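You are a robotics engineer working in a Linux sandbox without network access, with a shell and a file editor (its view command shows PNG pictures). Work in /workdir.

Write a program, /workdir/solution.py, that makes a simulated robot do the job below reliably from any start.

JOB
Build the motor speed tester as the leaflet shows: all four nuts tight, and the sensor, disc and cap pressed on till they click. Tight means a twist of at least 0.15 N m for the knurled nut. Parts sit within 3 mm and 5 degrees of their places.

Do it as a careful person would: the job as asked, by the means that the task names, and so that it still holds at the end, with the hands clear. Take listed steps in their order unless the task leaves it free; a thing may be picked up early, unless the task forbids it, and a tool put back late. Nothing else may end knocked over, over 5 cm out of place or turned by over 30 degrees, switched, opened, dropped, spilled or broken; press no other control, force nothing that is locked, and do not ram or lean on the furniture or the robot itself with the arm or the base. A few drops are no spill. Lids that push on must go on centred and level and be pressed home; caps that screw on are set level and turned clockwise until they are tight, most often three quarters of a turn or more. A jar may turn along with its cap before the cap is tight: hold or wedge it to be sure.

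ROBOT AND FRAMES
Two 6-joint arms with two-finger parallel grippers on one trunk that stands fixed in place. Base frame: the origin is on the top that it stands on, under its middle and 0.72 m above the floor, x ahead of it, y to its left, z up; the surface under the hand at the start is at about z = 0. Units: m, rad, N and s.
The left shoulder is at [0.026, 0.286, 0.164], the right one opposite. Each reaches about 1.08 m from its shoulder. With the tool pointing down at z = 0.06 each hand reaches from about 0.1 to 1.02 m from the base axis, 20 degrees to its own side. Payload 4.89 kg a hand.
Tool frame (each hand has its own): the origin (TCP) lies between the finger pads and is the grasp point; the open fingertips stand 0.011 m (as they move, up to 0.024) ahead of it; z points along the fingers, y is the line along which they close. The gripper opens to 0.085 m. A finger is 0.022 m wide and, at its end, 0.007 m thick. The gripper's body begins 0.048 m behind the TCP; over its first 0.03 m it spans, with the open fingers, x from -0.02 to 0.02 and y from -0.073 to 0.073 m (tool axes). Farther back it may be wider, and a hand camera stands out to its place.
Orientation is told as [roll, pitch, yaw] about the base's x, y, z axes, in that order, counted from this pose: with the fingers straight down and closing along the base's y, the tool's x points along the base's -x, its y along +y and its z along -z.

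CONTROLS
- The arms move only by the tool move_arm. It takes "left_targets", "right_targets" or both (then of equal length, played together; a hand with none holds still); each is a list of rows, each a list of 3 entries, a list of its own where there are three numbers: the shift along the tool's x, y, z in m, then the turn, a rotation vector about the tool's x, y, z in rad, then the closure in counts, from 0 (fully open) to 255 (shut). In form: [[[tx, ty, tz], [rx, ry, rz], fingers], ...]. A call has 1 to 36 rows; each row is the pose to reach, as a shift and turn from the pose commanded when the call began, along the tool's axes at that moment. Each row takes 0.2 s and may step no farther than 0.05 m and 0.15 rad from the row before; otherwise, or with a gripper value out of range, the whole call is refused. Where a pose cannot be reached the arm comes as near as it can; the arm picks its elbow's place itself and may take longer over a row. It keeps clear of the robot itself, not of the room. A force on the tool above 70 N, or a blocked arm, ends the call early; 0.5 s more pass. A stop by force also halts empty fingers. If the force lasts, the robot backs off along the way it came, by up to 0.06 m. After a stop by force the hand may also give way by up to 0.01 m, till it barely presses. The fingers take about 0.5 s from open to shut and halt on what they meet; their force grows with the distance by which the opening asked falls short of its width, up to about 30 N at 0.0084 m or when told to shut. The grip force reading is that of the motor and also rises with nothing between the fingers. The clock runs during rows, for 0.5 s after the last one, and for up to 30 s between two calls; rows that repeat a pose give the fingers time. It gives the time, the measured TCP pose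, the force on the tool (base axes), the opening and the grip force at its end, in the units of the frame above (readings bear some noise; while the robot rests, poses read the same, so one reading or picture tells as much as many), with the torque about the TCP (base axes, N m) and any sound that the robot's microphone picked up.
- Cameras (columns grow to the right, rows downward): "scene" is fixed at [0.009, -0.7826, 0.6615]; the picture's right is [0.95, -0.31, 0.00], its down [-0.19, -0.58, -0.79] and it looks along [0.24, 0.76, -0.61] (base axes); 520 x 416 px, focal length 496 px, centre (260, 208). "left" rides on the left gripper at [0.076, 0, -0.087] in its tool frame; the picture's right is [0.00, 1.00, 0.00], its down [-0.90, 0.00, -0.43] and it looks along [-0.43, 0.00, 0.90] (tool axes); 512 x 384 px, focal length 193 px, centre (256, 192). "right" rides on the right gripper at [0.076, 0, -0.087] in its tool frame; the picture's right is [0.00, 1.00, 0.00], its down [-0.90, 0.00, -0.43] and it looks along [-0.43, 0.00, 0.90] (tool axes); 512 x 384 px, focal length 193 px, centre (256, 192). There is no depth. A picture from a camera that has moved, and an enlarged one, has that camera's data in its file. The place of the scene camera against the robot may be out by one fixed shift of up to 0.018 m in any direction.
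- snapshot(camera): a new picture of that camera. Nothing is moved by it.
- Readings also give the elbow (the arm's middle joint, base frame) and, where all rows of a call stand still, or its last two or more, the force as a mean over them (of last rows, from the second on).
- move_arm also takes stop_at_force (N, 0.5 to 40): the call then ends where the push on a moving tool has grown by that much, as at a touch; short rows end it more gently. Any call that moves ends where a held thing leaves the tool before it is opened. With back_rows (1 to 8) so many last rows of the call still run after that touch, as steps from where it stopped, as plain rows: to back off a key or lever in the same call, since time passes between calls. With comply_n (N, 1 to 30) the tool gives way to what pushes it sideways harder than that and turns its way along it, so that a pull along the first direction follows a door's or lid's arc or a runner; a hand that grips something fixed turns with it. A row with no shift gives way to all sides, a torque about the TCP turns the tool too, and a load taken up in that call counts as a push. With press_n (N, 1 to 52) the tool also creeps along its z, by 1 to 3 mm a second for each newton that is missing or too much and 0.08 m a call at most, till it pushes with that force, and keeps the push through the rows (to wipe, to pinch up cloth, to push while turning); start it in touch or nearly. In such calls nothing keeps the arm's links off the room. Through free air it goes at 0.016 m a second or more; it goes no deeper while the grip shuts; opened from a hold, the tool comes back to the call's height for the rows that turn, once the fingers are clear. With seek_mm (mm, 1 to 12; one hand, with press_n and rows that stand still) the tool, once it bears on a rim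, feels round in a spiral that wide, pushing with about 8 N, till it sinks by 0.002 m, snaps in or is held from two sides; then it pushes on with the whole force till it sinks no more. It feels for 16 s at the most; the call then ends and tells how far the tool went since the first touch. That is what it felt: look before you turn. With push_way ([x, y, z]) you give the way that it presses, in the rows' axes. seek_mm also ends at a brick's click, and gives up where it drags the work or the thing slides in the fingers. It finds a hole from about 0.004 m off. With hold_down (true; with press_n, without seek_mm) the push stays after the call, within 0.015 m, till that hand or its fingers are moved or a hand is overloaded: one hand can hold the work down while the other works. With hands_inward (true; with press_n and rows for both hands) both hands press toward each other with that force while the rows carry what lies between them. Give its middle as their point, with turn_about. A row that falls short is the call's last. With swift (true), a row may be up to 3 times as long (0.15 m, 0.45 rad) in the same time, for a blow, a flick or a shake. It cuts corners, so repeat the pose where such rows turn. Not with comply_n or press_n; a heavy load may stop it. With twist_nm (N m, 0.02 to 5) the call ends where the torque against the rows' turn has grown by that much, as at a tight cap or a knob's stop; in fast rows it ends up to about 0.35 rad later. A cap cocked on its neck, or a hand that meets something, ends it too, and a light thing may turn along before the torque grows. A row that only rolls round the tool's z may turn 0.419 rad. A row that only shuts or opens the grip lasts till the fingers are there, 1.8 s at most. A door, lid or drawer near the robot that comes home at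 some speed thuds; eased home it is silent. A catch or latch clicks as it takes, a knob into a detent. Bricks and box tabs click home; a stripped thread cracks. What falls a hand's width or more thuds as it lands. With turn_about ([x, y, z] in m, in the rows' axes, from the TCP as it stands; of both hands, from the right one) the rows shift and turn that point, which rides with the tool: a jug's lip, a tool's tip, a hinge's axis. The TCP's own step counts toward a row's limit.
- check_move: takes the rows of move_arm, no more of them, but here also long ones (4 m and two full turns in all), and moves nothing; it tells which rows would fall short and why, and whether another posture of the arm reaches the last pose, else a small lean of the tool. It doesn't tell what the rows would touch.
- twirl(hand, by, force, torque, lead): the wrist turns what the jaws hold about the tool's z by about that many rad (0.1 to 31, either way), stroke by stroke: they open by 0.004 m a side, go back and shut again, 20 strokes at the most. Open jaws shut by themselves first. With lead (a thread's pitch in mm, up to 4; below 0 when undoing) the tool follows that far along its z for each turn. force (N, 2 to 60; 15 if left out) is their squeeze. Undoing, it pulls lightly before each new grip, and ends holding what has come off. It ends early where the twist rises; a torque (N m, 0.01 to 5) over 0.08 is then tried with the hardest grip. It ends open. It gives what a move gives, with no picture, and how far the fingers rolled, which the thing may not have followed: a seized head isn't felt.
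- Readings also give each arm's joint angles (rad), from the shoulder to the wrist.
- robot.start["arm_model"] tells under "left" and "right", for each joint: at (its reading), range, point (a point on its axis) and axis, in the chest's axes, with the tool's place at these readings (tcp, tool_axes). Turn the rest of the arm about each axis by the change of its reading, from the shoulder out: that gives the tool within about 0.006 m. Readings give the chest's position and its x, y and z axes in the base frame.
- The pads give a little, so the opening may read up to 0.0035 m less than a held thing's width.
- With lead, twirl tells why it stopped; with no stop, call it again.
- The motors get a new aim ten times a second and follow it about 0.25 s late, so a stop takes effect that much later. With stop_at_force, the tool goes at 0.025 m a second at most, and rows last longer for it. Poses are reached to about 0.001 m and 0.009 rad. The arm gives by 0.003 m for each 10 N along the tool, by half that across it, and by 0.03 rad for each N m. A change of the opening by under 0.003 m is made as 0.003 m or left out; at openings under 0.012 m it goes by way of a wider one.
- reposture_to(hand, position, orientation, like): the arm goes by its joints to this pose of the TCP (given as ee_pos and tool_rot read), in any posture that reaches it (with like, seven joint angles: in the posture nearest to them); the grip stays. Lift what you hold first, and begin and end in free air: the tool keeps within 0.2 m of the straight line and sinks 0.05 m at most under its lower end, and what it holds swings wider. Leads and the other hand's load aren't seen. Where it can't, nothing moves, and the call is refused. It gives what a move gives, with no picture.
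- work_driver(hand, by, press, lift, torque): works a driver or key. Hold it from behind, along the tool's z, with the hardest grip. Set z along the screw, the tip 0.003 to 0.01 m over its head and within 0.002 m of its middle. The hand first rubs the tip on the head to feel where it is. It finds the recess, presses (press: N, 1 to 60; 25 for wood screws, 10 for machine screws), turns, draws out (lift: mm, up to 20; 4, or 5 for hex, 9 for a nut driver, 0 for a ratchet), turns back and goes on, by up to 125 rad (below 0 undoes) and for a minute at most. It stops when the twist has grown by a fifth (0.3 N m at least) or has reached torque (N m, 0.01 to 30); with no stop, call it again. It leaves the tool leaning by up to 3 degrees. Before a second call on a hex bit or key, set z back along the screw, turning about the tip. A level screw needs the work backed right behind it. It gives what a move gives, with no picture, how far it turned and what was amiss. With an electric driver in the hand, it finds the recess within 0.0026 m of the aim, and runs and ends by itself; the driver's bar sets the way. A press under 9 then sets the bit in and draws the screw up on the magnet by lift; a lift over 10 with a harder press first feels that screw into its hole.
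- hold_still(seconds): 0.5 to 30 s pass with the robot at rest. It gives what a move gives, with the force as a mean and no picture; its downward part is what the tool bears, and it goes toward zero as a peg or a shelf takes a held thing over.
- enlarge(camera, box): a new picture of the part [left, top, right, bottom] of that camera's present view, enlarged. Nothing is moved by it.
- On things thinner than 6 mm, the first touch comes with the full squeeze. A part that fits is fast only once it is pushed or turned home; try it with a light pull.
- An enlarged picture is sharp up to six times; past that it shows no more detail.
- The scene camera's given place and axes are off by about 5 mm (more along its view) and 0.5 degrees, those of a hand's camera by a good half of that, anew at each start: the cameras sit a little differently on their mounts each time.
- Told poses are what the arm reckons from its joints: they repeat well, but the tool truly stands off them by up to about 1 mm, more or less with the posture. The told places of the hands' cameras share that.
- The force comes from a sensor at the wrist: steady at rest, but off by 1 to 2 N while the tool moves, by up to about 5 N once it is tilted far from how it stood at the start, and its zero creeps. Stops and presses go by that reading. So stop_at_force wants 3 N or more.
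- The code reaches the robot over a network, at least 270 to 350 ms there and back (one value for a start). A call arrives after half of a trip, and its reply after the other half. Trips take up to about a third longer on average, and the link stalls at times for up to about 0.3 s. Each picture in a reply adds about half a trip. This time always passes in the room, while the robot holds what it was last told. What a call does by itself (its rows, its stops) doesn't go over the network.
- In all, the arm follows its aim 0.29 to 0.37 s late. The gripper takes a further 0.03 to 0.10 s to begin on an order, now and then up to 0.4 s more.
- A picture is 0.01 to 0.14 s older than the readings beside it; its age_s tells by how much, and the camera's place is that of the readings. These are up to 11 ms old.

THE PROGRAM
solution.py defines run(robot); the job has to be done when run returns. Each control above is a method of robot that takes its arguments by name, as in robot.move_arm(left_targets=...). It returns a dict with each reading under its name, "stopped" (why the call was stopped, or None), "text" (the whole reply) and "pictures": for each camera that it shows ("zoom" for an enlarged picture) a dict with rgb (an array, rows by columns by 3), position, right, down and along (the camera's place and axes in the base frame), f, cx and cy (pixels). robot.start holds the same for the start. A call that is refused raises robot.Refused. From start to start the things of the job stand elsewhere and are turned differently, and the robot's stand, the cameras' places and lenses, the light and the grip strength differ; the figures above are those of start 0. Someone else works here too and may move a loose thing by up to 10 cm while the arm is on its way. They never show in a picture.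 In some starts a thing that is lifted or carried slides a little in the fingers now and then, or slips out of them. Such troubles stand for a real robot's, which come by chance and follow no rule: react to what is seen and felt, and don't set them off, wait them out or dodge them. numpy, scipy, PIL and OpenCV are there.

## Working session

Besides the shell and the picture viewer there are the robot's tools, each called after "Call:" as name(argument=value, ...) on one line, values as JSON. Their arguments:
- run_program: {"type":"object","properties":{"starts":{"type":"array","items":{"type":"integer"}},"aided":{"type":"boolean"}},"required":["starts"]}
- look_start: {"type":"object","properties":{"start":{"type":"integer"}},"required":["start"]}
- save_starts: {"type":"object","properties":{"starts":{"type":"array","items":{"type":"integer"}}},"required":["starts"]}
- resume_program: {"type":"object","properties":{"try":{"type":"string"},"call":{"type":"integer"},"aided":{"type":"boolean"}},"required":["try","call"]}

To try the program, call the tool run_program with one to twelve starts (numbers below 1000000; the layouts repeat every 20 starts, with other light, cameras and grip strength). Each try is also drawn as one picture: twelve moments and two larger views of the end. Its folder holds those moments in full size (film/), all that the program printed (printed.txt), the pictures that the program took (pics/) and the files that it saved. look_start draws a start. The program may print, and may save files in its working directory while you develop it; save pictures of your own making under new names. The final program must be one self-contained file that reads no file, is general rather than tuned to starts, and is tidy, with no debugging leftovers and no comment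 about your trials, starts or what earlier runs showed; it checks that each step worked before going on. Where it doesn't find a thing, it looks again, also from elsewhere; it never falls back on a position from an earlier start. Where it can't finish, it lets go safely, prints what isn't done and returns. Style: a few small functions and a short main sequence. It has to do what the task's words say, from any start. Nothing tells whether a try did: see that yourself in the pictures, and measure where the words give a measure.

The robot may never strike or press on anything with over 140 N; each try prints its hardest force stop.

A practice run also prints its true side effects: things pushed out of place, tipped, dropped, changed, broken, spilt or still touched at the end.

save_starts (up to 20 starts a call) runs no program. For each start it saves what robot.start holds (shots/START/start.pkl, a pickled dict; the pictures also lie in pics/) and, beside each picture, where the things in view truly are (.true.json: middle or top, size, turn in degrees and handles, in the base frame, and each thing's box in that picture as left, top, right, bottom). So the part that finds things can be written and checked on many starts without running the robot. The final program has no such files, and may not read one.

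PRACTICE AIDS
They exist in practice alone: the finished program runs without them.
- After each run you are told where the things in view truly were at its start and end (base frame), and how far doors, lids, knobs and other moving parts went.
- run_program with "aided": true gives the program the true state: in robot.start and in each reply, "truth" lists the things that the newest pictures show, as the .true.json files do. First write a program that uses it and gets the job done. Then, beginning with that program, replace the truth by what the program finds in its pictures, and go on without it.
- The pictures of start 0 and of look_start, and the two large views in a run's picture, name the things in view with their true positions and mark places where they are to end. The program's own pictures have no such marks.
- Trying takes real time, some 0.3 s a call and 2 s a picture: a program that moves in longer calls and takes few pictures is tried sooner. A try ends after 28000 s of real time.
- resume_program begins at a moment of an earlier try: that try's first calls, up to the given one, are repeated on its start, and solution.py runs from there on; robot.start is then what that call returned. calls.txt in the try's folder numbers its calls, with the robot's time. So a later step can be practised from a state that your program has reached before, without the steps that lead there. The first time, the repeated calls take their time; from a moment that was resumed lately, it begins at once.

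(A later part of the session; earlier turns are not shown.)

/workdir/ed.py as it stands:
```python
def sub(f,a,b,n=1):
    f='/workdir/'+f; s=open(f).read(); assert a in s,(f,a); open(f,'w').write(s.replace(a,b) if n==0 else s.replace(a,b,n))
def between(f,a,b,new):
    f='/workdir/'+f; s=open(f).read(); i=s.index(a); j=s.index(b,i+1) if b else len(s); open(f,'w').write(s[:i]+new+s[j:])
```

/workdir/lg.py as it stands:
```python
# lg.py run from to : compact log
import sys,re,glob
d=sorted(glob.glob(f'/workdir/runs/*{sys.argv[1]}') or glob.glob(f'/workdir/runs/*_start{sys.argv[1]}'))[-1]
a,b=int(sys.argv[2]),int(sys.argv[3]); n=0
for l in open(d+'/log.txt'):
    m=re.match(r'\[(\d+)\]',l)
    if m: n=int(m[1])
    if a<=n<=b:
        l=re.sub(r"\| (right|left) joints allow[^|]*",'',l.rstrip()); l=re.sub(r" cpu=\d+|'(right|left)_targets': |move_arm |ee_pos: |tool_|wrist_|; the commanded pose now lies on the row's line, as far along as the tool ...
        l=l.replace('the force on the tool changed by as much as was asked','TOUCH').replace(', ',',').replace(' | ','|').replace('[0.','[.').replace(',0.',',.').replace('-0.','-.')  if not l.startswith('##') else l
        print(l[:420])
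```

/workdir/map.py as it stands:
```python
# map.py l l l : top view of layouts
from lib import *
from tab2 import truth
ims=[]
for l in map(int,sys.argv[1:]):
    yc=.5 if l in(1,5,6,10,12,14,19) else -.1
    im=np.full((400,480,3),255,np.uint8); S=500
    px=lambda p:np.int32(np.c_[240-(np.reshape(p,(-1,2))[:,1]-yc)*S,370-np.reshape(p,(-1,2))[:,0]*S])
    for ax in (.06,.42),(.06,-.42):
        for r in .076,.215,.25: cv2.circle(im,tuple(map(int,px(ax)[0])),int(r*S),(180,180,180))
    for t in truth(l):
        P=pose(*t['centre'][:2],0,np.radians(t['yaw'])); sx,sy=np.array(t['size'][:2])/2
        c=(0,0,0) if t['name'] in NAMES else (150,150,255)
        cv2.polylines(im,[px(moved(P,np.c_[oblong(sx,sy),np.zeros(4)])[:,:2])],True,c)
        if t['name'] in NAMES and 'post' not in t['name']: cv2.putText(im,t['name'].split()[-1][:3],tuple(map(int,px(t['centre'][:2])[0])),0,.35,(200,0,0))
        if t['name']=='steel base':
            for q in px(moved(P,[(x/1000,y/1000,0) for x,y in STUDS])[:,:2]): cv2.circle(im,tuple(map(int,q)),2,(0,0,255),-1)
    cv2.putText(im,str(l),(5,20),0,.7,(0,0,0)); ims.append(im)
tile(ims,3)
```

```bash
cd /workdir; for r in 33 27 31; do echo == $r; grep '^## \(LEFT\|SOU\|PRESS\|FAIL\|KEY\|STOCK\)' runs/018_start$r/log.txt | cut -c4-170 | grep -v "LEFT post\|SOUGHT post"; done; grep -h -o "heard: .*" runs/018_*/log.txt | sort | uniq -c;  grep -h -o "stopped[^|]*" runs/018_*/log.txt | sed 's/row [0-9]*//' | sort | uniq -c
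```

```text
== 33
STOCK peg b(452,72)0.63 top p(458,-114)0.92 nut(398,176)0.92 nut(300,60)0.91 nut(292,114)0.90 nut(340,176)0.90 motor(478,-258)0.56 senso(538,-376)0.66 disc(338,-338)0.
KEY top plate [0.93, -0.0]
LEFT top plate [0.1, -0.1, -0.1, 0.0, 2.6, 0.4]
LEFT nut [0.7, 0.6, 6.0, 6.3, -0.4, 1.0]
LEFT nut [0.4, 0.5, 5.4, 2.8, -4.9, -2.2]
LEFT nut [0.1, 0.4, 5.7, 3.3, -3.0, -2.6]
FAILED the fingers did not close on the nut
STOCK peg b(452,72)0.84 nut(424,186)0.89 motor(478,-256)0.56 senso(538,-376)0.63 disc(338,-338)0.75 cap(458,-396)0.90
LEFT nut [0.2, -0.1, 5.6, 0.5, -2.2, 1.7]
KEY motor [0.92, 0.06]
LEFT motor [-0.9, 0.0, 1.8, 0.0, 4.0, 3.3]
LEFT sensor [-0.3, -0.4, 1.1, 2.0, -2.0, 1.7]
PRESSED sensor [-0.2, 0.1, -0.5, -0.0, -2.0, 1.7] ['snap']
KEY disc [0.86, 0.67, 0.65]
LEFT disc [0.0, 0.1, 0.8, -0.3, -2.7, 6.7]
PRESSED disc [-0.1, -0.1, -3.0, 1.1, -1.3, 6.7] ['snap']
LEFT cap [-0.3, -0.1, -0.4, -0.1, 2.2, 2.1]
PRESSED cap [0.7, -0.9, -4.0, 1.0, -1.7, 2.1] ['snap']
== 27
STOCK peg b(342,98)0.61 top p(248,-74)0.89 nut(210,66)0.93 nut(206,142)0.92 nut(472,26)0.90 nut(514,168)0.90 motor(592,-378)0.55 senso(474,-204)0.64 disc(348,-336)0.53
KEY top plate [0.93, -0.0]
LEFT top plate [0.3, -0.2, 0.3, 0.0, -4.4, 3.6]
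LEFT nut [0.3, -0.3, 6.7, -3.6, -0.2, 3.1]
LEFT nut [0.8, -0.3, 6.8, 2.0, -5.0, 1.1]
LEFT nut [-0.4, -0.5, 6.6, 0.0, 1.0, -4.3]
LEFT nut [-0.5, 0.0, 6.4, 0.0, 0.0, -0.7]
KEY motor [0.58, -0.01]
LEFT motor [-0.4, -0.7, 74.9, -2.0, -2.0, 2.0]
SOUGHT motor [-1.4, -3.0, 27.6, 18.9, 24.1, 11.2]
LEFT motor [-1.6, -4.2, 27.0, 13.9, 25.0, 11.1]
SOUGHT motor [-2.1, 0.7, 11.6, 34.8, 38.2, 14.6]
LEFT motor [-2.6, 0.1, 5.8, 32.8, 39.2, 14.6]
SOUGHT motor [-2.5, 0.7, 5.4, 35.0, 39.0, 6.6]
LEFT motor [-2.2, 0.9, 5.3, 32.9, 33.1, -4.6]
SOUGHT motor [-1.2, 1.6, 4.4, 43.9, 7.3, 4.0]
FAILED the motor does not go in
STOCK peg b(342,98)0.84 senso(474,-204)0.63 disc(348,-334)0.62 cap(202,-238)0.83
KEY motor [0.57, 0.03]
LEFT motor [0.6, -1.1, 3.0, -2.0, -3.0, -4.1]
SOUGHT motor [-0.0, -1.2, 3.2, -5.0, 12.0, -4.2]
LEFT motor [-0.1, -1.4, 3.1, -5.0, 12.0, -2.8]
SOUGHT motor [0.9, -1.1, 2.6, 4.0, -2.0, 1.2]
LEFT motor [1.0, -0.8, 2.6, 4.0, -2.0, -7.7]
SOUGHT motor [1.0, -0.9, 2.5, 2.0, -9.0, -7.7]
LEFT motor [0.7, -0.7, 2.5, 2.0, -7.0, 0.4]
LEFT sensor [0.4, -0.2, 2.1, -2.0, 3.0, -1.4]
PRESSED sensor [0.1, -0.3, 0.8, -1.0, 0.0, -1.4] ['snap']
KEY disc [0.87, 0.69, 0.65]
LEFT disc [0.0, -0.5, 1.6, -1.8, -1.3, -1.5]
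PRESSED disc [-0.0, -0.6, -1.7, -3.5, -0.3, -1.5] ['snap']
FAILED the cap is no longer there
STOCK peg b(342,98)0.84 cap(152,-174)0.84
LEFT cap [0.0, 0.3, 0.5, -2.0, -0.0, 4.4]
PRESSED cap [0.6, 0.1, -1.9, -4.0, -5.0, 4.4] ['snap']
== 31
STOCK peg b(434,86)0.67 top p(412,-70)0.71 nut(312,178)0.92 nut(226,16)0.92 nut(292,-14)0.90 nut(176,206)0.90 motor(478,-270)0.64 senso(368,-286)0.68 disc(268,-270)0.7
KEY top plate [0.93, -0.0]
LEFT top plate [0.1, 0.2, 0.7, -3.0, 2.1, 4.0]
LEFT nut [0.6, 0.4, 6.3, 1.4, -4.2, 3.7]
LEFT nut [0.1, 0.6, 6.0, 1.5, -2.6, 3.1]
LEFT nut [-0.2, 0.1, 5.5, -0.0, 0.0, 2.7]
LEFT nut [0.0, 0.0, 6.1, 1.7, -1.0, 1.5]
KEY motor [0.95, -0.0]
LEFT motor [0.3, -0.1, 2.2, -2.0, 2.0, 3.2]
LEFT sensor [0.3, 0.1, 1.4, 0.0, 0.0, 6.5]
PRESSED sensor [-0.0, -0.2, 0.1, -2.0, -1.0, 4.5] ['snap']
KEY disc [0.85, 0.73, 0.64]
LEFT disc [0.2, 0.1, 1.5, -0.3, 1.3, -5.1]
PRESSED disc [0.4, 0.1, -2.1, 0.2, -0.7, -5.1] ['snap']
LEFT cap [0.3, 0.3, 1.1, -3.5, 3.5, 3.3]
PRESSED cap [0.7, 0.7, -2.9, -1.4, 1.4, 3.3] ['snap']
      6 heard: snap
      3 heard: snap | stopped in row 2 (right hand): the force on the tool changed by as much as was asked; the commanded pose now lies on the row's line, as far along as the tool got
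      1 heard: thud | hardest press of base, trunk or arm so far: 44 N | stops so far: 1 | stopped in row 3 (left hand): the held thing left the tool; the commanded pose is now the measured one
      2 stopped in  (left hand): the arm was blocked; the commanded pose is now the measured one
     14 stopped in  (left hand): the force on the tool changed by as much as was asked; the commanded pose now lies on the row's line, as far along as the tool got
      2 stopped in  (left hand): the held thing left the tool; the commanded pose is now the measured one
      5 stopped in  (right hand): it sank and bears again, or is held from two sides; the commanded pose is now the measured one
     53 stopped in  (right hand): the force on the tool changed by as much as was asked; the commanded pose now lies on the row's line, as far along as the tool got
     12 stopped: the twist at the wrist rose to the torque asked for
```

View /workdir/runs/018_start25/film.png

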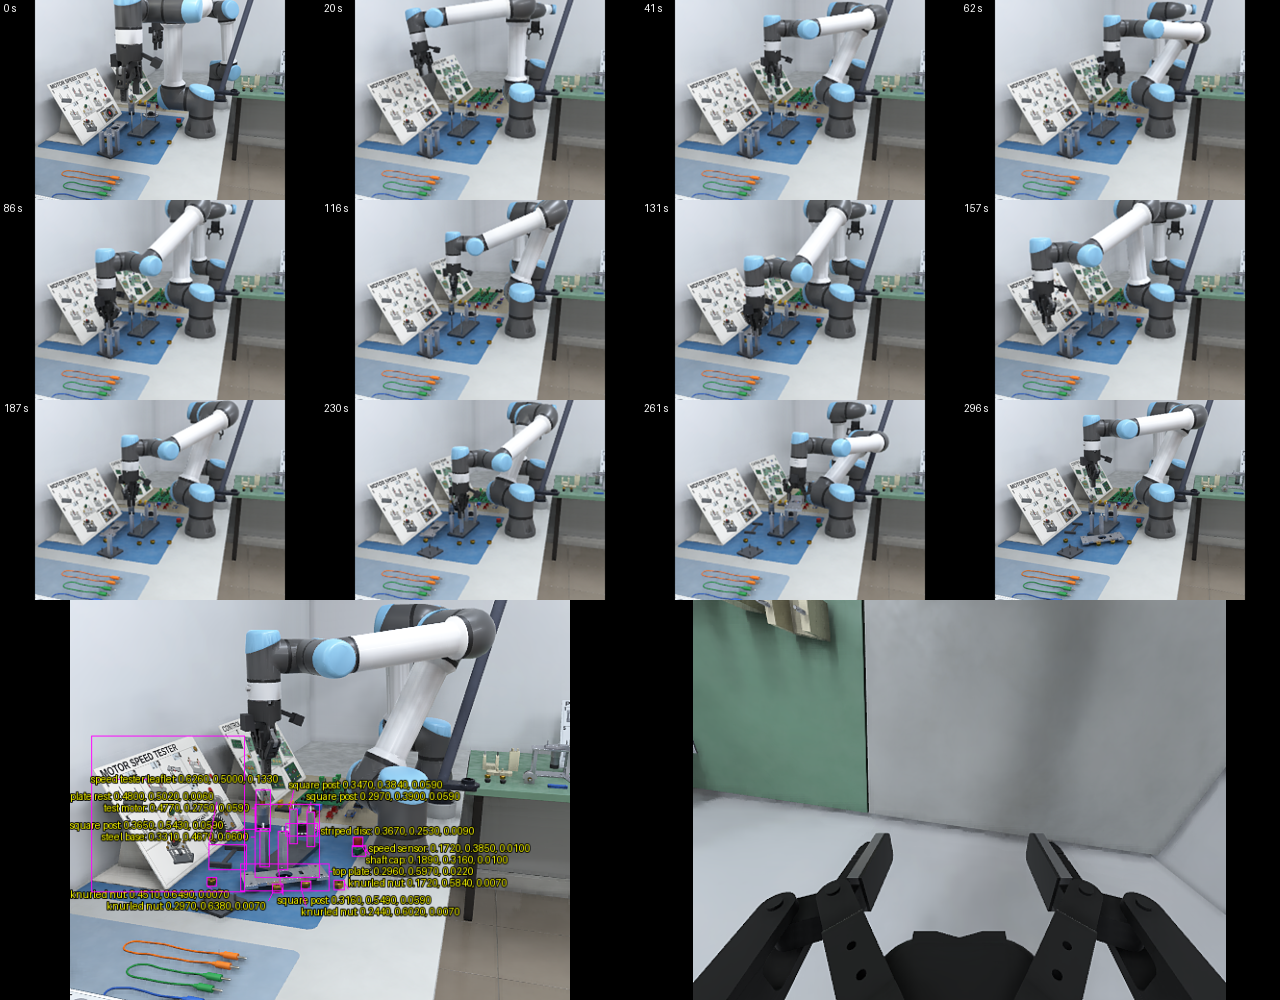

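```bash
cd /workdir && for r in 33 27 31 32 25; do grep -o "cpu=[0-9]*" runs/018_start$r/log.txt | tail -1; stat -c '%y %n' runs/018_start$r/log.txt runs/018_start$r/state_26.z; done; nproc; python3 lg.py 018_start25 118 136 | cut -c1-330
```

```text
cpu=67
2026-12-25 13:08:37.450524928 +0000 runs/018_start33/log.txt
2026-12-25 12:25:39.191600084 +0000 runs/018_start33/state_26.z
cpu=84
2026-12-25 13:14:30.162537819 +0000 runs/018_start27/log.txt
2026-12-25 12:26:04.140396137 +0000 runs/018_start27/state_26.z
cpu=49
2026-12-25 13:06:50.490521018 +0000 runs/018_start31/log.txt
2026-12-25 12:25:39.964416948 +0000 runs/018_start31/state_26.z
cpu=66
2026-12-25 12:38:02.770457872 +0000 runs/018_start32/log.txt
cpu=36
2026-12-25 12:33:25.274447729 +0000 runs/018_start25/log.txt
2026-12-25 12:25:43.122430838 +0000 runs/018_start25/state_26.z
2
[118] {2 rows last [.0,.0,-.0] [-.0,-.0,-.0] 255} <fetch/pick/set_fingers>
    time: 254.1|[.461,.5271,.032]|rot: [-.005,-.002,1.578]|force: [-.6,-.2,.2]|mean force: [-.77,-.3,.52]|torque: [.01,-.09,.0]|opening: 0.0581|grip_force: 39.8 
[119] {2 rows last [-.0001,-.0003,-.025] [.0,-.0,-.0] 255,stop_at_force: 15} <fetch/pick/straight>
    time: 256.3|[.4615,.5279,.0564]|rot: [-.005,-.002,1.578]|force: [-.3,-.6,-2.0]|torque: [.05,-.06,-.02]|opening: 0.0581|grip_force: 39.7 
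[120] {3 rows last [.0,.0002,-.055] [.0,.0,.0] 255} <fetch/pick/straight>
    time: 257.8|[.461,.5278,.1115]|rot: [-.005,-.002,1.578]|force: [-.6,-.8,-2.5]|torque: [.09,-.1,-.01]|opening: 0.0581|grip_force: 39.9 
[121] {9 rows last [.0509,.2143,-.061] [-.006,-.0,.118] 255} <line_up/go/travel>
    time: 260.8|[.2605,.4871,.1769]|rot: [-.044,-.042,1.548]|force: [13.1,3.5,-2.5]|torque: [.04,-.23,.94]|opening: 0.0633|grip_force: 36.9|the left upper arm leant on something,up to 58 N|hardest press of base,trunk or arm so far: 44 N|stops so far: 1|stopped in row 9: the arm was blocked; the commanded pose is now the measured
## FAILED the arm did not get there: stopped in row 9: the arm was blocked; the commanded pose is now the measured one
[122] {3 rows last [-.0,.0,-.05] [-.0,-.0,-.0] 255,stop_at_force: 20} <recover/straight>
    time: 263.7|[.2563,.4844,.2264]|rot: [-.035,-.037,1.517]|force: [-.3,-.5,-.2]|torque: [.05,-.05,-.01]|opening: 0.0|grip_force: 25.0|the left upper arm leant on something,up to 17 N|heard: thud|hardest press of base,trunk or arm so far: 44 N|stops so far: 1|stopped in row 3: the held thing left the tool; the commanded pose is
[123] {15 rows last [.2944,-.0612,-.0632] [-.136,.2,1.513] 255} <look_round/go/travel>
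    time: 267.8|[.2984,.1854,.2812]|rot: [-.004,.181,-.005]|force: [-.7,-.1,-.7]|torque: [.0,-.07,-.01]|opening: 0.0|grip_force: 31.9|hardest press of base,trunk or arm so far: 44 N|stops so far: 1
[124] snapshot {camera: left} <take_stock/look_round/look>
[125] {7 rows last [-.2172,.0003,-.0392] [-.001,-.0,-.003] 255} <look_round/go/travel>
    time: 271.7|[.5202,.1853,.2811]|rot: [.0,.178,.005]|force: [-1.2,-.3,-1.2]|torque: [.01,-.14,-.02]|opening: 0.0|grip_force: 31.7|hardest press of base,trunk or arm so far: 44 N|stops so far: 1
[126] snapshot {camera: left} <take_stock/look_round/look>
[127] {8 rows last [-.0,.2896,.0003] [-.0,.001,.002] 255} <look_round/go/travel>
    time: 275.8|[.5191,.4747,.2813]|rot: [.0,.18,-.002]|force: [-.9,-.1,-.5]|torque: [-.01,-.11,-.01]|opening: 0.0|grip_force: 32.1|hardest press of base,trunk or arm so far: 44 N|stops so far: 1
[128] snapshot {camera: left} <take_stock/look_round/look>
[129] {7 rows last [.2164,.0001,.0396] [.001,.001,-.0] 255} <look_round/go/travel>
    time: 279.8|[.2989,.4745,.2805]|rot: [.002,.18,-.002]|force: [-.5,-.3,-.3]|torque: [.03,-.06,-.02]|opening: 0.0|grip_force: 32.0|hardest press of base,trunk or arm so far: 44 N|stops so far: 1
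[130] snapshot {camera: left} <take_stock/look_round/look>
[131] {10 rows last [-.2166,.2901,-.0395] [-.0,.0,.0] 255} <look_round/go/travel>
    time: 284.5|[.5189,.7649,.2802]|rot: [.0,.182,-.004]|force: [-1.2,-1.2,-.6]|torque: [.14,-.17,-.04]|opening: 0.0|grip_force: 32.6|hardest press of base,trunk or arm so far: 44 N|stops so far: 1
[132] snapshot {camera: left} <take_stock/look_round/look>
[133] {7 rows last [.2164,.0,.0391] [-.001,-.001,-.0] 255} <look_round/go/travel>
    time: 288.7|[.2992,.7647,.2812]|rot: [.002,.18,-.002]|force: [.0,.0,-.7]|torque: [-.02,.02,.0]|opening: 0.0|grip_force: 31.7|hardest press of base,trunk or arm so far: 44 N|stops so far: 1
[134] snapshot {camera: left} <take_stock/look_round/look>
[135] {8 rows last [-.0748,-.2601,.0179] [.071,-.171,-.783] 255} <inspect/go/travel>
    time: 295.1|[.3697,.5044,.2504]|rot: [.0,.0,.784]|force: [-.7,.4,.2]|torque: [-.07,-.1,-.01]|opening: 0.0|grip_force: 32.2|hardest press of base,trunk or arm so far: 44 N|stops so far: 1
[136] enlarge {camera: left,box: [173,12,329,198]} <inspect/spot/look>
## M inspect [136] <base [327.8, 466.9, -4.4] yaw85.8 tilt0.0 s0.62> d [0.1, 3.4, -5.3] [0.0, 0.0, 2.2]
## STOCK peg b(388,733)0.86 nut(452,649)0.91 nut(174,583)0.87 nut(298,639)0.58 nut(242,605)0.52 motor(476,277)0.38 senso(172,385)0.51 disc(368,253)0.64 cap(190,313)0.83
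## FAILED there is no room to put the top plate downstat: cannot statx 'runs/018_start32/state_26.z': No such file or directory
```

```bash
cd /workdir && grep -n "FAILED\|STEP 6\|STOCK" runs/018_start32/log.txt | cut -c1-250; n=$(grep -B3 -m1 "did not come along" runs/018_start32/log.txt | grep -o '^\[[0-9]*' | tr -d '[' | tail -1); python3 lg.py 018_start32 $((n-5)) $((n+1)) | cut -c1-330; python3 lg.py 018_start32 197 202 | cut -c1-250
```

```text
48:## STOCK peg b(428,724)0.63 top p(468,484)0.84 nut(250,560)0.94 nut(312,688)0.93 nut(198,592)0.92 nut(226,460)0.91 motor(236,356)0.60 senso(326,334)0.67 disc(76,294)0.63 cap(388,298)0.85
100:## STOCK peg b(428,722)0.65 top p(468,484)0.84 nut(250,560)0.94 nut(312,688)0.93 nut(226,460)0.92 nut(198,592)0.92 motor(240,710)0.66 senso(326,334)0.69 disc(76,294)0.65 cap(388,298)0.84
321:## STEP 6 nut after call 157 t 319.2
370:## FAILED the nut did not come along
397:## STOCK peg b(428,722)0.82 nut(312,688)0.93 nut(226,460)0.93 nut(198,592)0.91 nut(160,756)0.89 motor(240,710)0.63 senso(326,334)0.67 disc(76,294)0.63 cap(388,298)0.86
398:## STEP 6 nut after call 197 t 399.4
409:## FAILED the nut is no longer there
[176] enlarge {camera: left,box: [214,166,299,230]} <pick/spot/look>
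## M pick [176] <nut [150.5, 815.2, 0.0] yaw-45.0 tilt0.0 s1.00> d [0.1, -0.0, 0.0] [0.0, 0.0, 0.0]
[177] {2 rows last [-.0,-.0,.01] [-.0,-.0,.001] 147} <fetch/pick/straight>
    time: 356.2|[.1502,.8148,.0618]|rot: [-.002,.002,1.838]|force: [-.2,.1,.6]|torque: [.0,-.02,.04]|opening: 0.0364|grip_force: 0.0 
[178] {2 rows last [-.0001,-.0,.035] [-.0,-.0,.001] 147,stop_at_force: 6} <fetch/pick/straight>
    time: 358.6|[.1505,.8148,.0271]|rot: [-.002,.002,1.838]|force: [.0,.0,.3]|torque: [.01,.01,.02]|opening: 0.0364|grip_force: 0.1 
[179] {2 rows last [.0,.0,.0] [-.0,-.0,.0] 255} <fetch/pick/set_fingers>
    time: 360.3|[.1506,.8148,.0272]|rot: [-.002,.0,1.829]|force: [.0,.2,.5]|mean force: [.01,.07,.54]|torque: [-.01,-.02,.03]|opening: 0.0216|grip_force: 41.9 
[180] {2 rows last [-.0001,.0,-.0249] [-.0,-.001,.0] 255,stop_at_force: 15} <fetch/pick/straight>
    time: 362.4|[.1504,.8151,.0518]|rot: [-.002,.002,1.829]|force: [.0,.0,.0]|torque: [-.02,.02,.0]|opening: 0.0216|grip_force: 41.8 
[181] {3 rows last [.0,-.0,-.055] [-.0,-.0,-.001] 255} <fetch/pick/straight>
    time: 363.9|[.1505,.8151,.1066]|rot: [-.002,.002,1.829]|force: [.1,.1,-.1]|torque: [.0,.02,.0]|opening: 0.0|grip_force: 29.7|stopped in row 3: the held thing left the tool; the commanded pose is now the measured one
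## FAILED the nut did not come along
[182] {2 rows last [.0,.0,-.0] [.0,-.0,.0] 165} <recover/set_fingers>
    time: 365.4|[.1505,.8152,.1065]|rot: [-.002,.002,1.829]|force: [-.1,-.1,.0]|mean force: [.03,-.04,-.02]|torque: [.02,-.02,.0]|opening: 0.03|grip_force: 0.2 
[197] enlarge {camera: left,box: [146,1,354,209]} <inspect/spot/look>
## M inspect [197] <top plate [365.7, 518.6, 103.2] yaw-84.7 tilt0.0 s0.96> d [0.2, -0.2, -0.2] [0.0, 0.0, -0.0]
## STOCK peg b(428,722)0.82 nut(312,688)0.93 nut(226,460)0.93 nut(198,592)0.91 nut(160,756)0.89 motor(240,710)0.63 senso(326,334)0.67 disc(76,294)0.63 cap(388,298)0.86
## STEP 6 nut after call 197 t 399.4
[198] {6 rows last [-.0704,.1835,.0605] [-.0,-.0,-.524] 165} <inspect/go/travel>
    time: 408.8|[.3249,.7378,.1733]|rot: [-.003,.0,1.311]|force: [.1,-.1,.6]|torque: [.01,.03,-.01]|opening: 0.03|grip_force: 0.0 
[199] enlarge {camera: left,box: [213,88,299,155]} <inspect/spot/look>
## M inspect [199] <nut [311.8, 687.8, 0.0] yaw0.0 tilt0.0 s1.00> d [-0.2, -0.2, 0.0] [0.0, 0.0, 0.0]
[200] {19 rows last [.0516,.0,.0262] [.0,-.0,2.095] 147} <pick/go/travel>
    time: 416.2|[.3118,.6877,.147]|rot: [.002,-.002,-.784]|force: [-.1,-.2,.9]|torque: [.01,.0,.05]|opening: 0.036|grip_force: 0.1 
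[201] {3 rows last [.0,.0,.075] [.0,.0,.0] 147} <fetch/pick/straight>
    time: 417.7|[.3112,.6879,.0719]|rot: [.002,-.002,-.782]|force: [.0,.0,.7]|torque: [.01,.0,.03]|opening: 0.036|grip_force: 0.1 
[202] enlarge {camera: left,box: [214,166,299,230]} <pick/spot/look>
## M pick [202] <nut [311.2, 687.7, 0.0] yaw0.0 tilt0.0 s0.00> d [-0.7, -0.1, 0.0] [0.0, 0.0, 0.0]
## FAILED the nut is no longer there
```

```bash
cd /workdir && ls && cat build.sh && wc -l src/*
```

```text
ba.py
build.sh
cal27.pkl
cal7.pkl
dat.py
dev.py
ed.py
grid.py
lg.py
lib.py
lib0.py
main.py
map.py
metro.py
mont.py
ortho0.py
pics
runs
see.py
shots
side.py
solution.py
src
src_v0
src_v1
start0
t1.py
t10.py
t11.py
t12.py
t13.py
t14.py
t15.py
t16.py
t2.py
t20.py
t21.py
t22.py
t23.py
t24.py
t25.py
t3.py
t4.py
t5.py
t6.py
t7.py
t8.py
t9.py
tab.py
tab2.py
x_reach.py
x_servo.py
#!/bin/sh
# ./build.sh [final | RUN CALL (embed that state for resume_program)]
cd /workdir
if [ "$1" = final ]; then cat src/*.py > solution.py; else cat src/*.py dev.py > solution.py; fi
if [ -n "$2" ]; then echo "_RESUME=($2,'$(base64 -w0 runs/$1/state_$2.z)')" >> solution.py; fi
python3 -c "import solution"
   74 src/a_geom.py
  168 src/b_shapes.py
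  296 src/c_vision.py
  149 src/d_arm.py
  176 src/e_bench.py
  308 src/f_work.py
 1171 total
```

```bash
cd /workdir && cat src/a_geom.py src/b_shapes.py
```

```text
"""Build the motor speed tester: posts, top plate, nuts, motor, sensor, disc and cap.

One arm does the work while the other stands aside. Every part is found by laying its known
outline over the hand camera's pictures, is measured again in the fingers, and is then set
down by feel. Poses are 4 x 4 matrices in the base frame. A part's origin is the middle of
its foot; the hand's is the TCP, with z pointing up the fingers and y along their closing.
"""
import re
from dataclasses import dataclass, field, replace
from functools import cache
from itertools import product

import cv2
import numpy as np
from scipy.spatial import ConvexHull
from scipy.spatial.transform import Rotation

PI = np.pi


class Failed(Exception):
    """A step did not work."""


# ---------------------------------------------------------------- poses

def pose(x=0.0, y=0.0, z=0.0, yaw=0.0, pitch=0.0, roll=0.0):
    T = np.eye(4)
    T[:3, :3] = Rotation.from_euler("xyz", [roll, pitch, yaw]).as_matrix()
    T[:3, 3] = x, y, z
    return T


def nudge(step):
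    """The pose made of a shift (first three) and a rotation vector (last three)."""
    T = np.eye(4)
    T[:3, :3] = cv2.Rodrigues(np.array(step[3:6], float))[0]
    T[:3, 3] = step[:3]
    return T


def step_to(A, B):
    """The shift and rotation vector from pose A to pose B, in the axes of A."""
    T = inv(A) @ B
    return np.r_[T[:3, 3], Rotation.from_matrix(T[:3, :3]).as_rotvec()]


def inv(T):
    return np.linalg.inv(T)


def moved(T, points):
    return np.asarray(points) @ T[:3, :3].T + T[:3, 3]


def raised(T, dz):
    return pose(z=dz) @ T


def yaw_of(T):
    return np.arctan2(T[1, 0] - T[0, 1], T[0, 0] + T[1, 1])


def tilt_of(T):
    return np.arccos(min(1.0, T[2, 2]))


def wrap(angle, period=2 * PI):
    return (angle + period / 2) % period - period / 2


def apart(A, B):
    """The level distance between two poses."""
    return np.hypot(*(A[:2, 3] - B[:2, 3]))


# ---------------------------------------------------------------- shapes (drawn in mm)

def ring(radius, x=0, y=0, sides=32):
    angles = np.linspace(0, 2 * PI, sides, endpoint=False)
    return [x, y] + radius / np.cos(PI / sides) * np.c_[np.cos(angles), np.sin(angles)]


def oblong(half_x, half_y, x=0, y=0):
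    return [x, y] + np.array([(-1, -1), (1, -1), (1, 1), (-1, 1)]) * [half_x, half_y]


def wrapped(*outlines):
    points = np.vstack(outlines)
    return points[ConvexHull(points).vertices]


def rim(outline, z):
    return np.c_[outline, np.full(len(outline), z)]


def prism(outline, low, high):
    return np.r_[rim(outline, low), rim(outline, high)]


def dotted(loops, spacing):
    """Points along the given closed outlines, and the outline's direction at each."""
    points, ways = [np.zeros((0, 3))], [np.zeros((0, 3))]
    for a, b in [line for loop in loops for line in zip(loop, np.roll(loop, -1, 0))]:
        length = np.linalg.norm(b - a)
        count = max(1, round(length / spacing))
        points.append(np.linspace(a, b, 2 * count + 1)[1::2])
        ways.append(np.tile((b - a) / length, (count, 1)))
    return np.vstack(points) / 1000, np.vstack(ways)


class Shape:
    """Convex blocks that fill a thing, and the closed outlines that a picture shows of it.

    The outlines repeat after a turn by the period. The key is the detail that does not.
    The tint is a strong hue and the height at which it shows. Of a smooth thing only the silhouette counts.
    """

    def __init__(self, name, blocks, outlines=(), spacing=3, period=0.0, key=(), tint=None,
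                 smooth=False, leans=False):
        self.name, self.period, self.tint, self.smooth = name, period, tint, smooth
        hulls = [ConvexHull(block) for block in blocks]
        self.blocks = [hull.points[hull.vertices] / 1000 for hull in hulls]
        self.walls = [np.unique(hull.equations.round(5), axis=0) / [1, 1, 1, 1000] for hull in hulls]
        facets = np.vstack([hull.points[hull.simplices] for hull in hulls])
        skin = np.vstack([dotted(facets, 5)[0], *self.blocks])
        self.skin = skin[np.unique((skin / 0.003).round(), axis=0, return_index=True)[1]]
        self.radius = np.hypot(*skin[:, :2].T).max()
        self.height = skin[:, 2].max()
        self.play = (0.006, 0.006, 0.012 * leans, 0.03 * leans, 0.1 * leans,
                     min(period / 2, 0.006 / self.radius))
        self.edges, self.ways = dotted(outlines, spacing)
        self.key = dotted(key, 0.5)

    def distance(self, points):
        """How far points (in the shape's own axes) lie outside it, at the least."""
        return np.min([(points @ w[:, :3].T + w[:, 3]).max(-1) for w in self.walls], axis=0)


@dataclass(eq=False)
class Thing:
    shape: Shape
    pose: np.ndarray
    score: float = 0.0
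    pivot: np.ndarray = field(default_factory=pose)

    def gap(self, other):
        rough = apart(self.pose, other.pose) - self.shape.radius - other.shape.radius
        if rough > 0.03 + 0.2 * (tilt_of(self.pose) + tilt_of(other.pose)):
            return 0.03
        T = inv(self.pose) @ other.pose
        return min(0.03, self.shape.distance(moved(T, other.shape.skin)).min(),
                   other.shape.distance(moved(inv(T), self.shape.skin)).min())

    def hides(self, points, eye):
        """Which of the points this thing hides from the eye."""
        points, eye = moved(inv(self.pose), points), moved(inv(self.pose), eye)
        hidden = np.zeros(len(points), bool)
        for walls in self.shape.walls:
            start = points @ walls[:, :3].T + walls[:, 3] + 0.0003
            rise = (eye - points) @ walls[:, :3].T + 1e-12
            enter = np.where(rise < 0, -start / rise, 0).max(1)
            leave = np.where(rise > 0, -start / rise, 1).min(1)
            hidden |= (np.maximum(enter, 0) < leave) & (leave < 1)
        return hidden


def gap(these, those):
    return min([a.gap(b) for a in these for b in those], default=0.03)


def stripe(index):
    angles = (index + 0.75) * PI / 12 + np.array([-1, -1, 1, 1]) * 0.0675
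    return np.c_[np.cos(angles), np.sin(angles)] * np.array([33, 44.25, 44.25, 33])[:, None]


STUDS = [(x, y) for x in (-80, 80) for y in (-25, 25)]
PEGS = [(x, y) for x in (-22, 22) for y in (-22, 22)]
PLATE_RIM = np.array([(94, 37), (66, 37), (66, 29), (-66, 29), (-66, 37), (-94, 37)])
FLANGE = wrapped(ring(19.9), ring(5.3, 0, 23.5, 16), ring(5.3, 0, -23.5, 16))

BASE = Shape("base",
             [prism(oblong(100, 42), 0, 13)] + [prism(ring(3, *p, 8), 13, 119) for p in STUDS],
             [rim(oblong(99.9, 41.9), 13)] + [rim(ring(2, *p, 12), 120) for p in STUDS],
             spacing=5, period=PI)
POST = Shape("post", [prism(oblong(7.5, 7.5), 0, 90)],
             [rim(oblong(7.25, 7.25), 90), rim(ring(3.75, sides=16), 90)], spacing=1.5, period=PI / 2)
BOARD = Shape("peg board", [prism(oblong(40, 40), 0, 8), prism(oblong(25, 25), 8, 26)],
              [rim(oblong(40, 40), 8)], period=PI / 2)
WALL = Shape("wall", [prism(oblong(10, 210, 228), 0, 500)])
PLATE = Shape("top plate",
              [prism(oblong(66, 29), 0, 8), prism(oblong(14, 37, 80), 0, 8),
               prism(oblong(14, 37, -80), 0, 8), prism(oblong(2, 26), 8, 15)],
              [rim(np.r_[PLATE_RIM, -PLATE_RIM], 8), rim(ring(19), 8)]
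              + [rim(ring(3.55, *p, 12), 8) for p in STUDS],
              spacing=4, period=PI, key=[rim(oblong(4.3, 10.3, -39), 8)], leans=True)
NUT = Shape("nut", [prism(ring(11, sides=16), 0, 14)],
            [rim(ring(10.25), 14), rim(ring(3.3, sides=16), 14)], tint=(47, 0.014))
MOTOR = Shape("motor",
              [prism(ring(18, sides=16), 0, 71), prism(FLANGE, 71, 76),
               prism(ring(7.75, sides=12), 76, 88), prism(ring(5, sides=12), 88, 117)],
              [rim(FLANGE, 76), rim(ring(2.4, 0, 23.5, 12), 76), rim(ring(2.4, 0, -23.5, 12), 76),
               rim(ring(7.85, sides=24), 88)], period=PI,
              key=[rim([(-3.8, 3), (3.8, 3)], 117.6)], tint=(42, 0.082))
SENSOR = Shape("sensor", [prism(oblong(11, 14), 7, 19), prism(oblong(4, 10), 0, 7)],
               [rim(oblong(11, 14), 19), rim(oblong(3, 3, 0, 5), 20), rim(oblong(3, 3, 0, -5), 20)],
               spacing=2, period=PI, tint=(145, 0.019))
DISC = Shape("disc", [prism(ring(46, sides=24), 0, 3.7), prism(ring(12.5, sides=16), 3.7, 18)],
             [rim(stripe(k), 3.7) for k in range(24)], spacing=6, period=PI / 12,
             key=[rim([(-3.8, 3.45), (3.8, 3.45)], 18), rim(np.minimum(ring(5.35), [9, 3.45]), 18)])
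CAP = Shape("cap", [prism(ring(12.9), 0.5, 18.3)], [rim(ring(12.9), 18.3), rim(ring(12.9), 0.5)],
            tint=(0, 0.018), smooth=True)
LEAFLET = Shape("leaflet",
                [np.array([(x, y, z) for y in (-210, 210) for x, z in ((0, 0), (193, 265), (193, 0))])],
                [np.array([(0, -210, 0), (0, 210, 0), (193, 210, 265), (193, -210, 265)])], spacing=10)


COLUMN = Shape("arm's foot", [prism(ring(76, sides=16), 0, 25), prism(ring(62, sides=16), 25, 235)])
HOUSING = Shape("arm's shoulder",
                [np.r_[prism(ring(66, sides=12), 0, 165), prism(ring(35, sides=12), 0, 205)]])
UPPER_ARM = Shape("upper arm", [prism(ring(52, sides=8), z, z + 100) for z in range(0, 400, 100)])


def tip_length(opening):
    """How far the fingertips stand ahead of the TCP."""
    return 0.057 * np.sqrt(1 - (opening / 0.114 - 0.104) ** 2) - 0.0329


@cache
def gripper(opening):
    """The hand's shape at an opening given in mm."""
    w, tip = opening / 2, -1000 * tip_length(opening / 1000)
    finger = [[(11, w, tip), (11, w + 7.5, tip), (11, w + 13, tip + 7), (11, w + 13, tip + 38),
               (11, w, tip + 38)],
              [(14, w + 8, tip + 20), (14, w + 14, tip + 20), (20, w + 34, tip + 45), (20, w, tip + 38),
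               (20, 63 + w / 3, 65 + w * 0.7), (20, 30, 105), (20, 12, 60)]]
    blocks = [np.r_[np.multiply(part, [1, side, 1]), np.multiply(part, [-1, side, 1])]
              for part in finger for side in (-1, 1)]
    return Shape("hand", blocks + [
        prism(oblong(20, 30), 49, 103), prism(oblong(37, 30), 75, 103),
        prism(ring(46, sides=12), 103, 300),
        prism(oblong(13, 18, 43), 85, 125), prism(oblong(31, 14, -68), 84, 120)])
```

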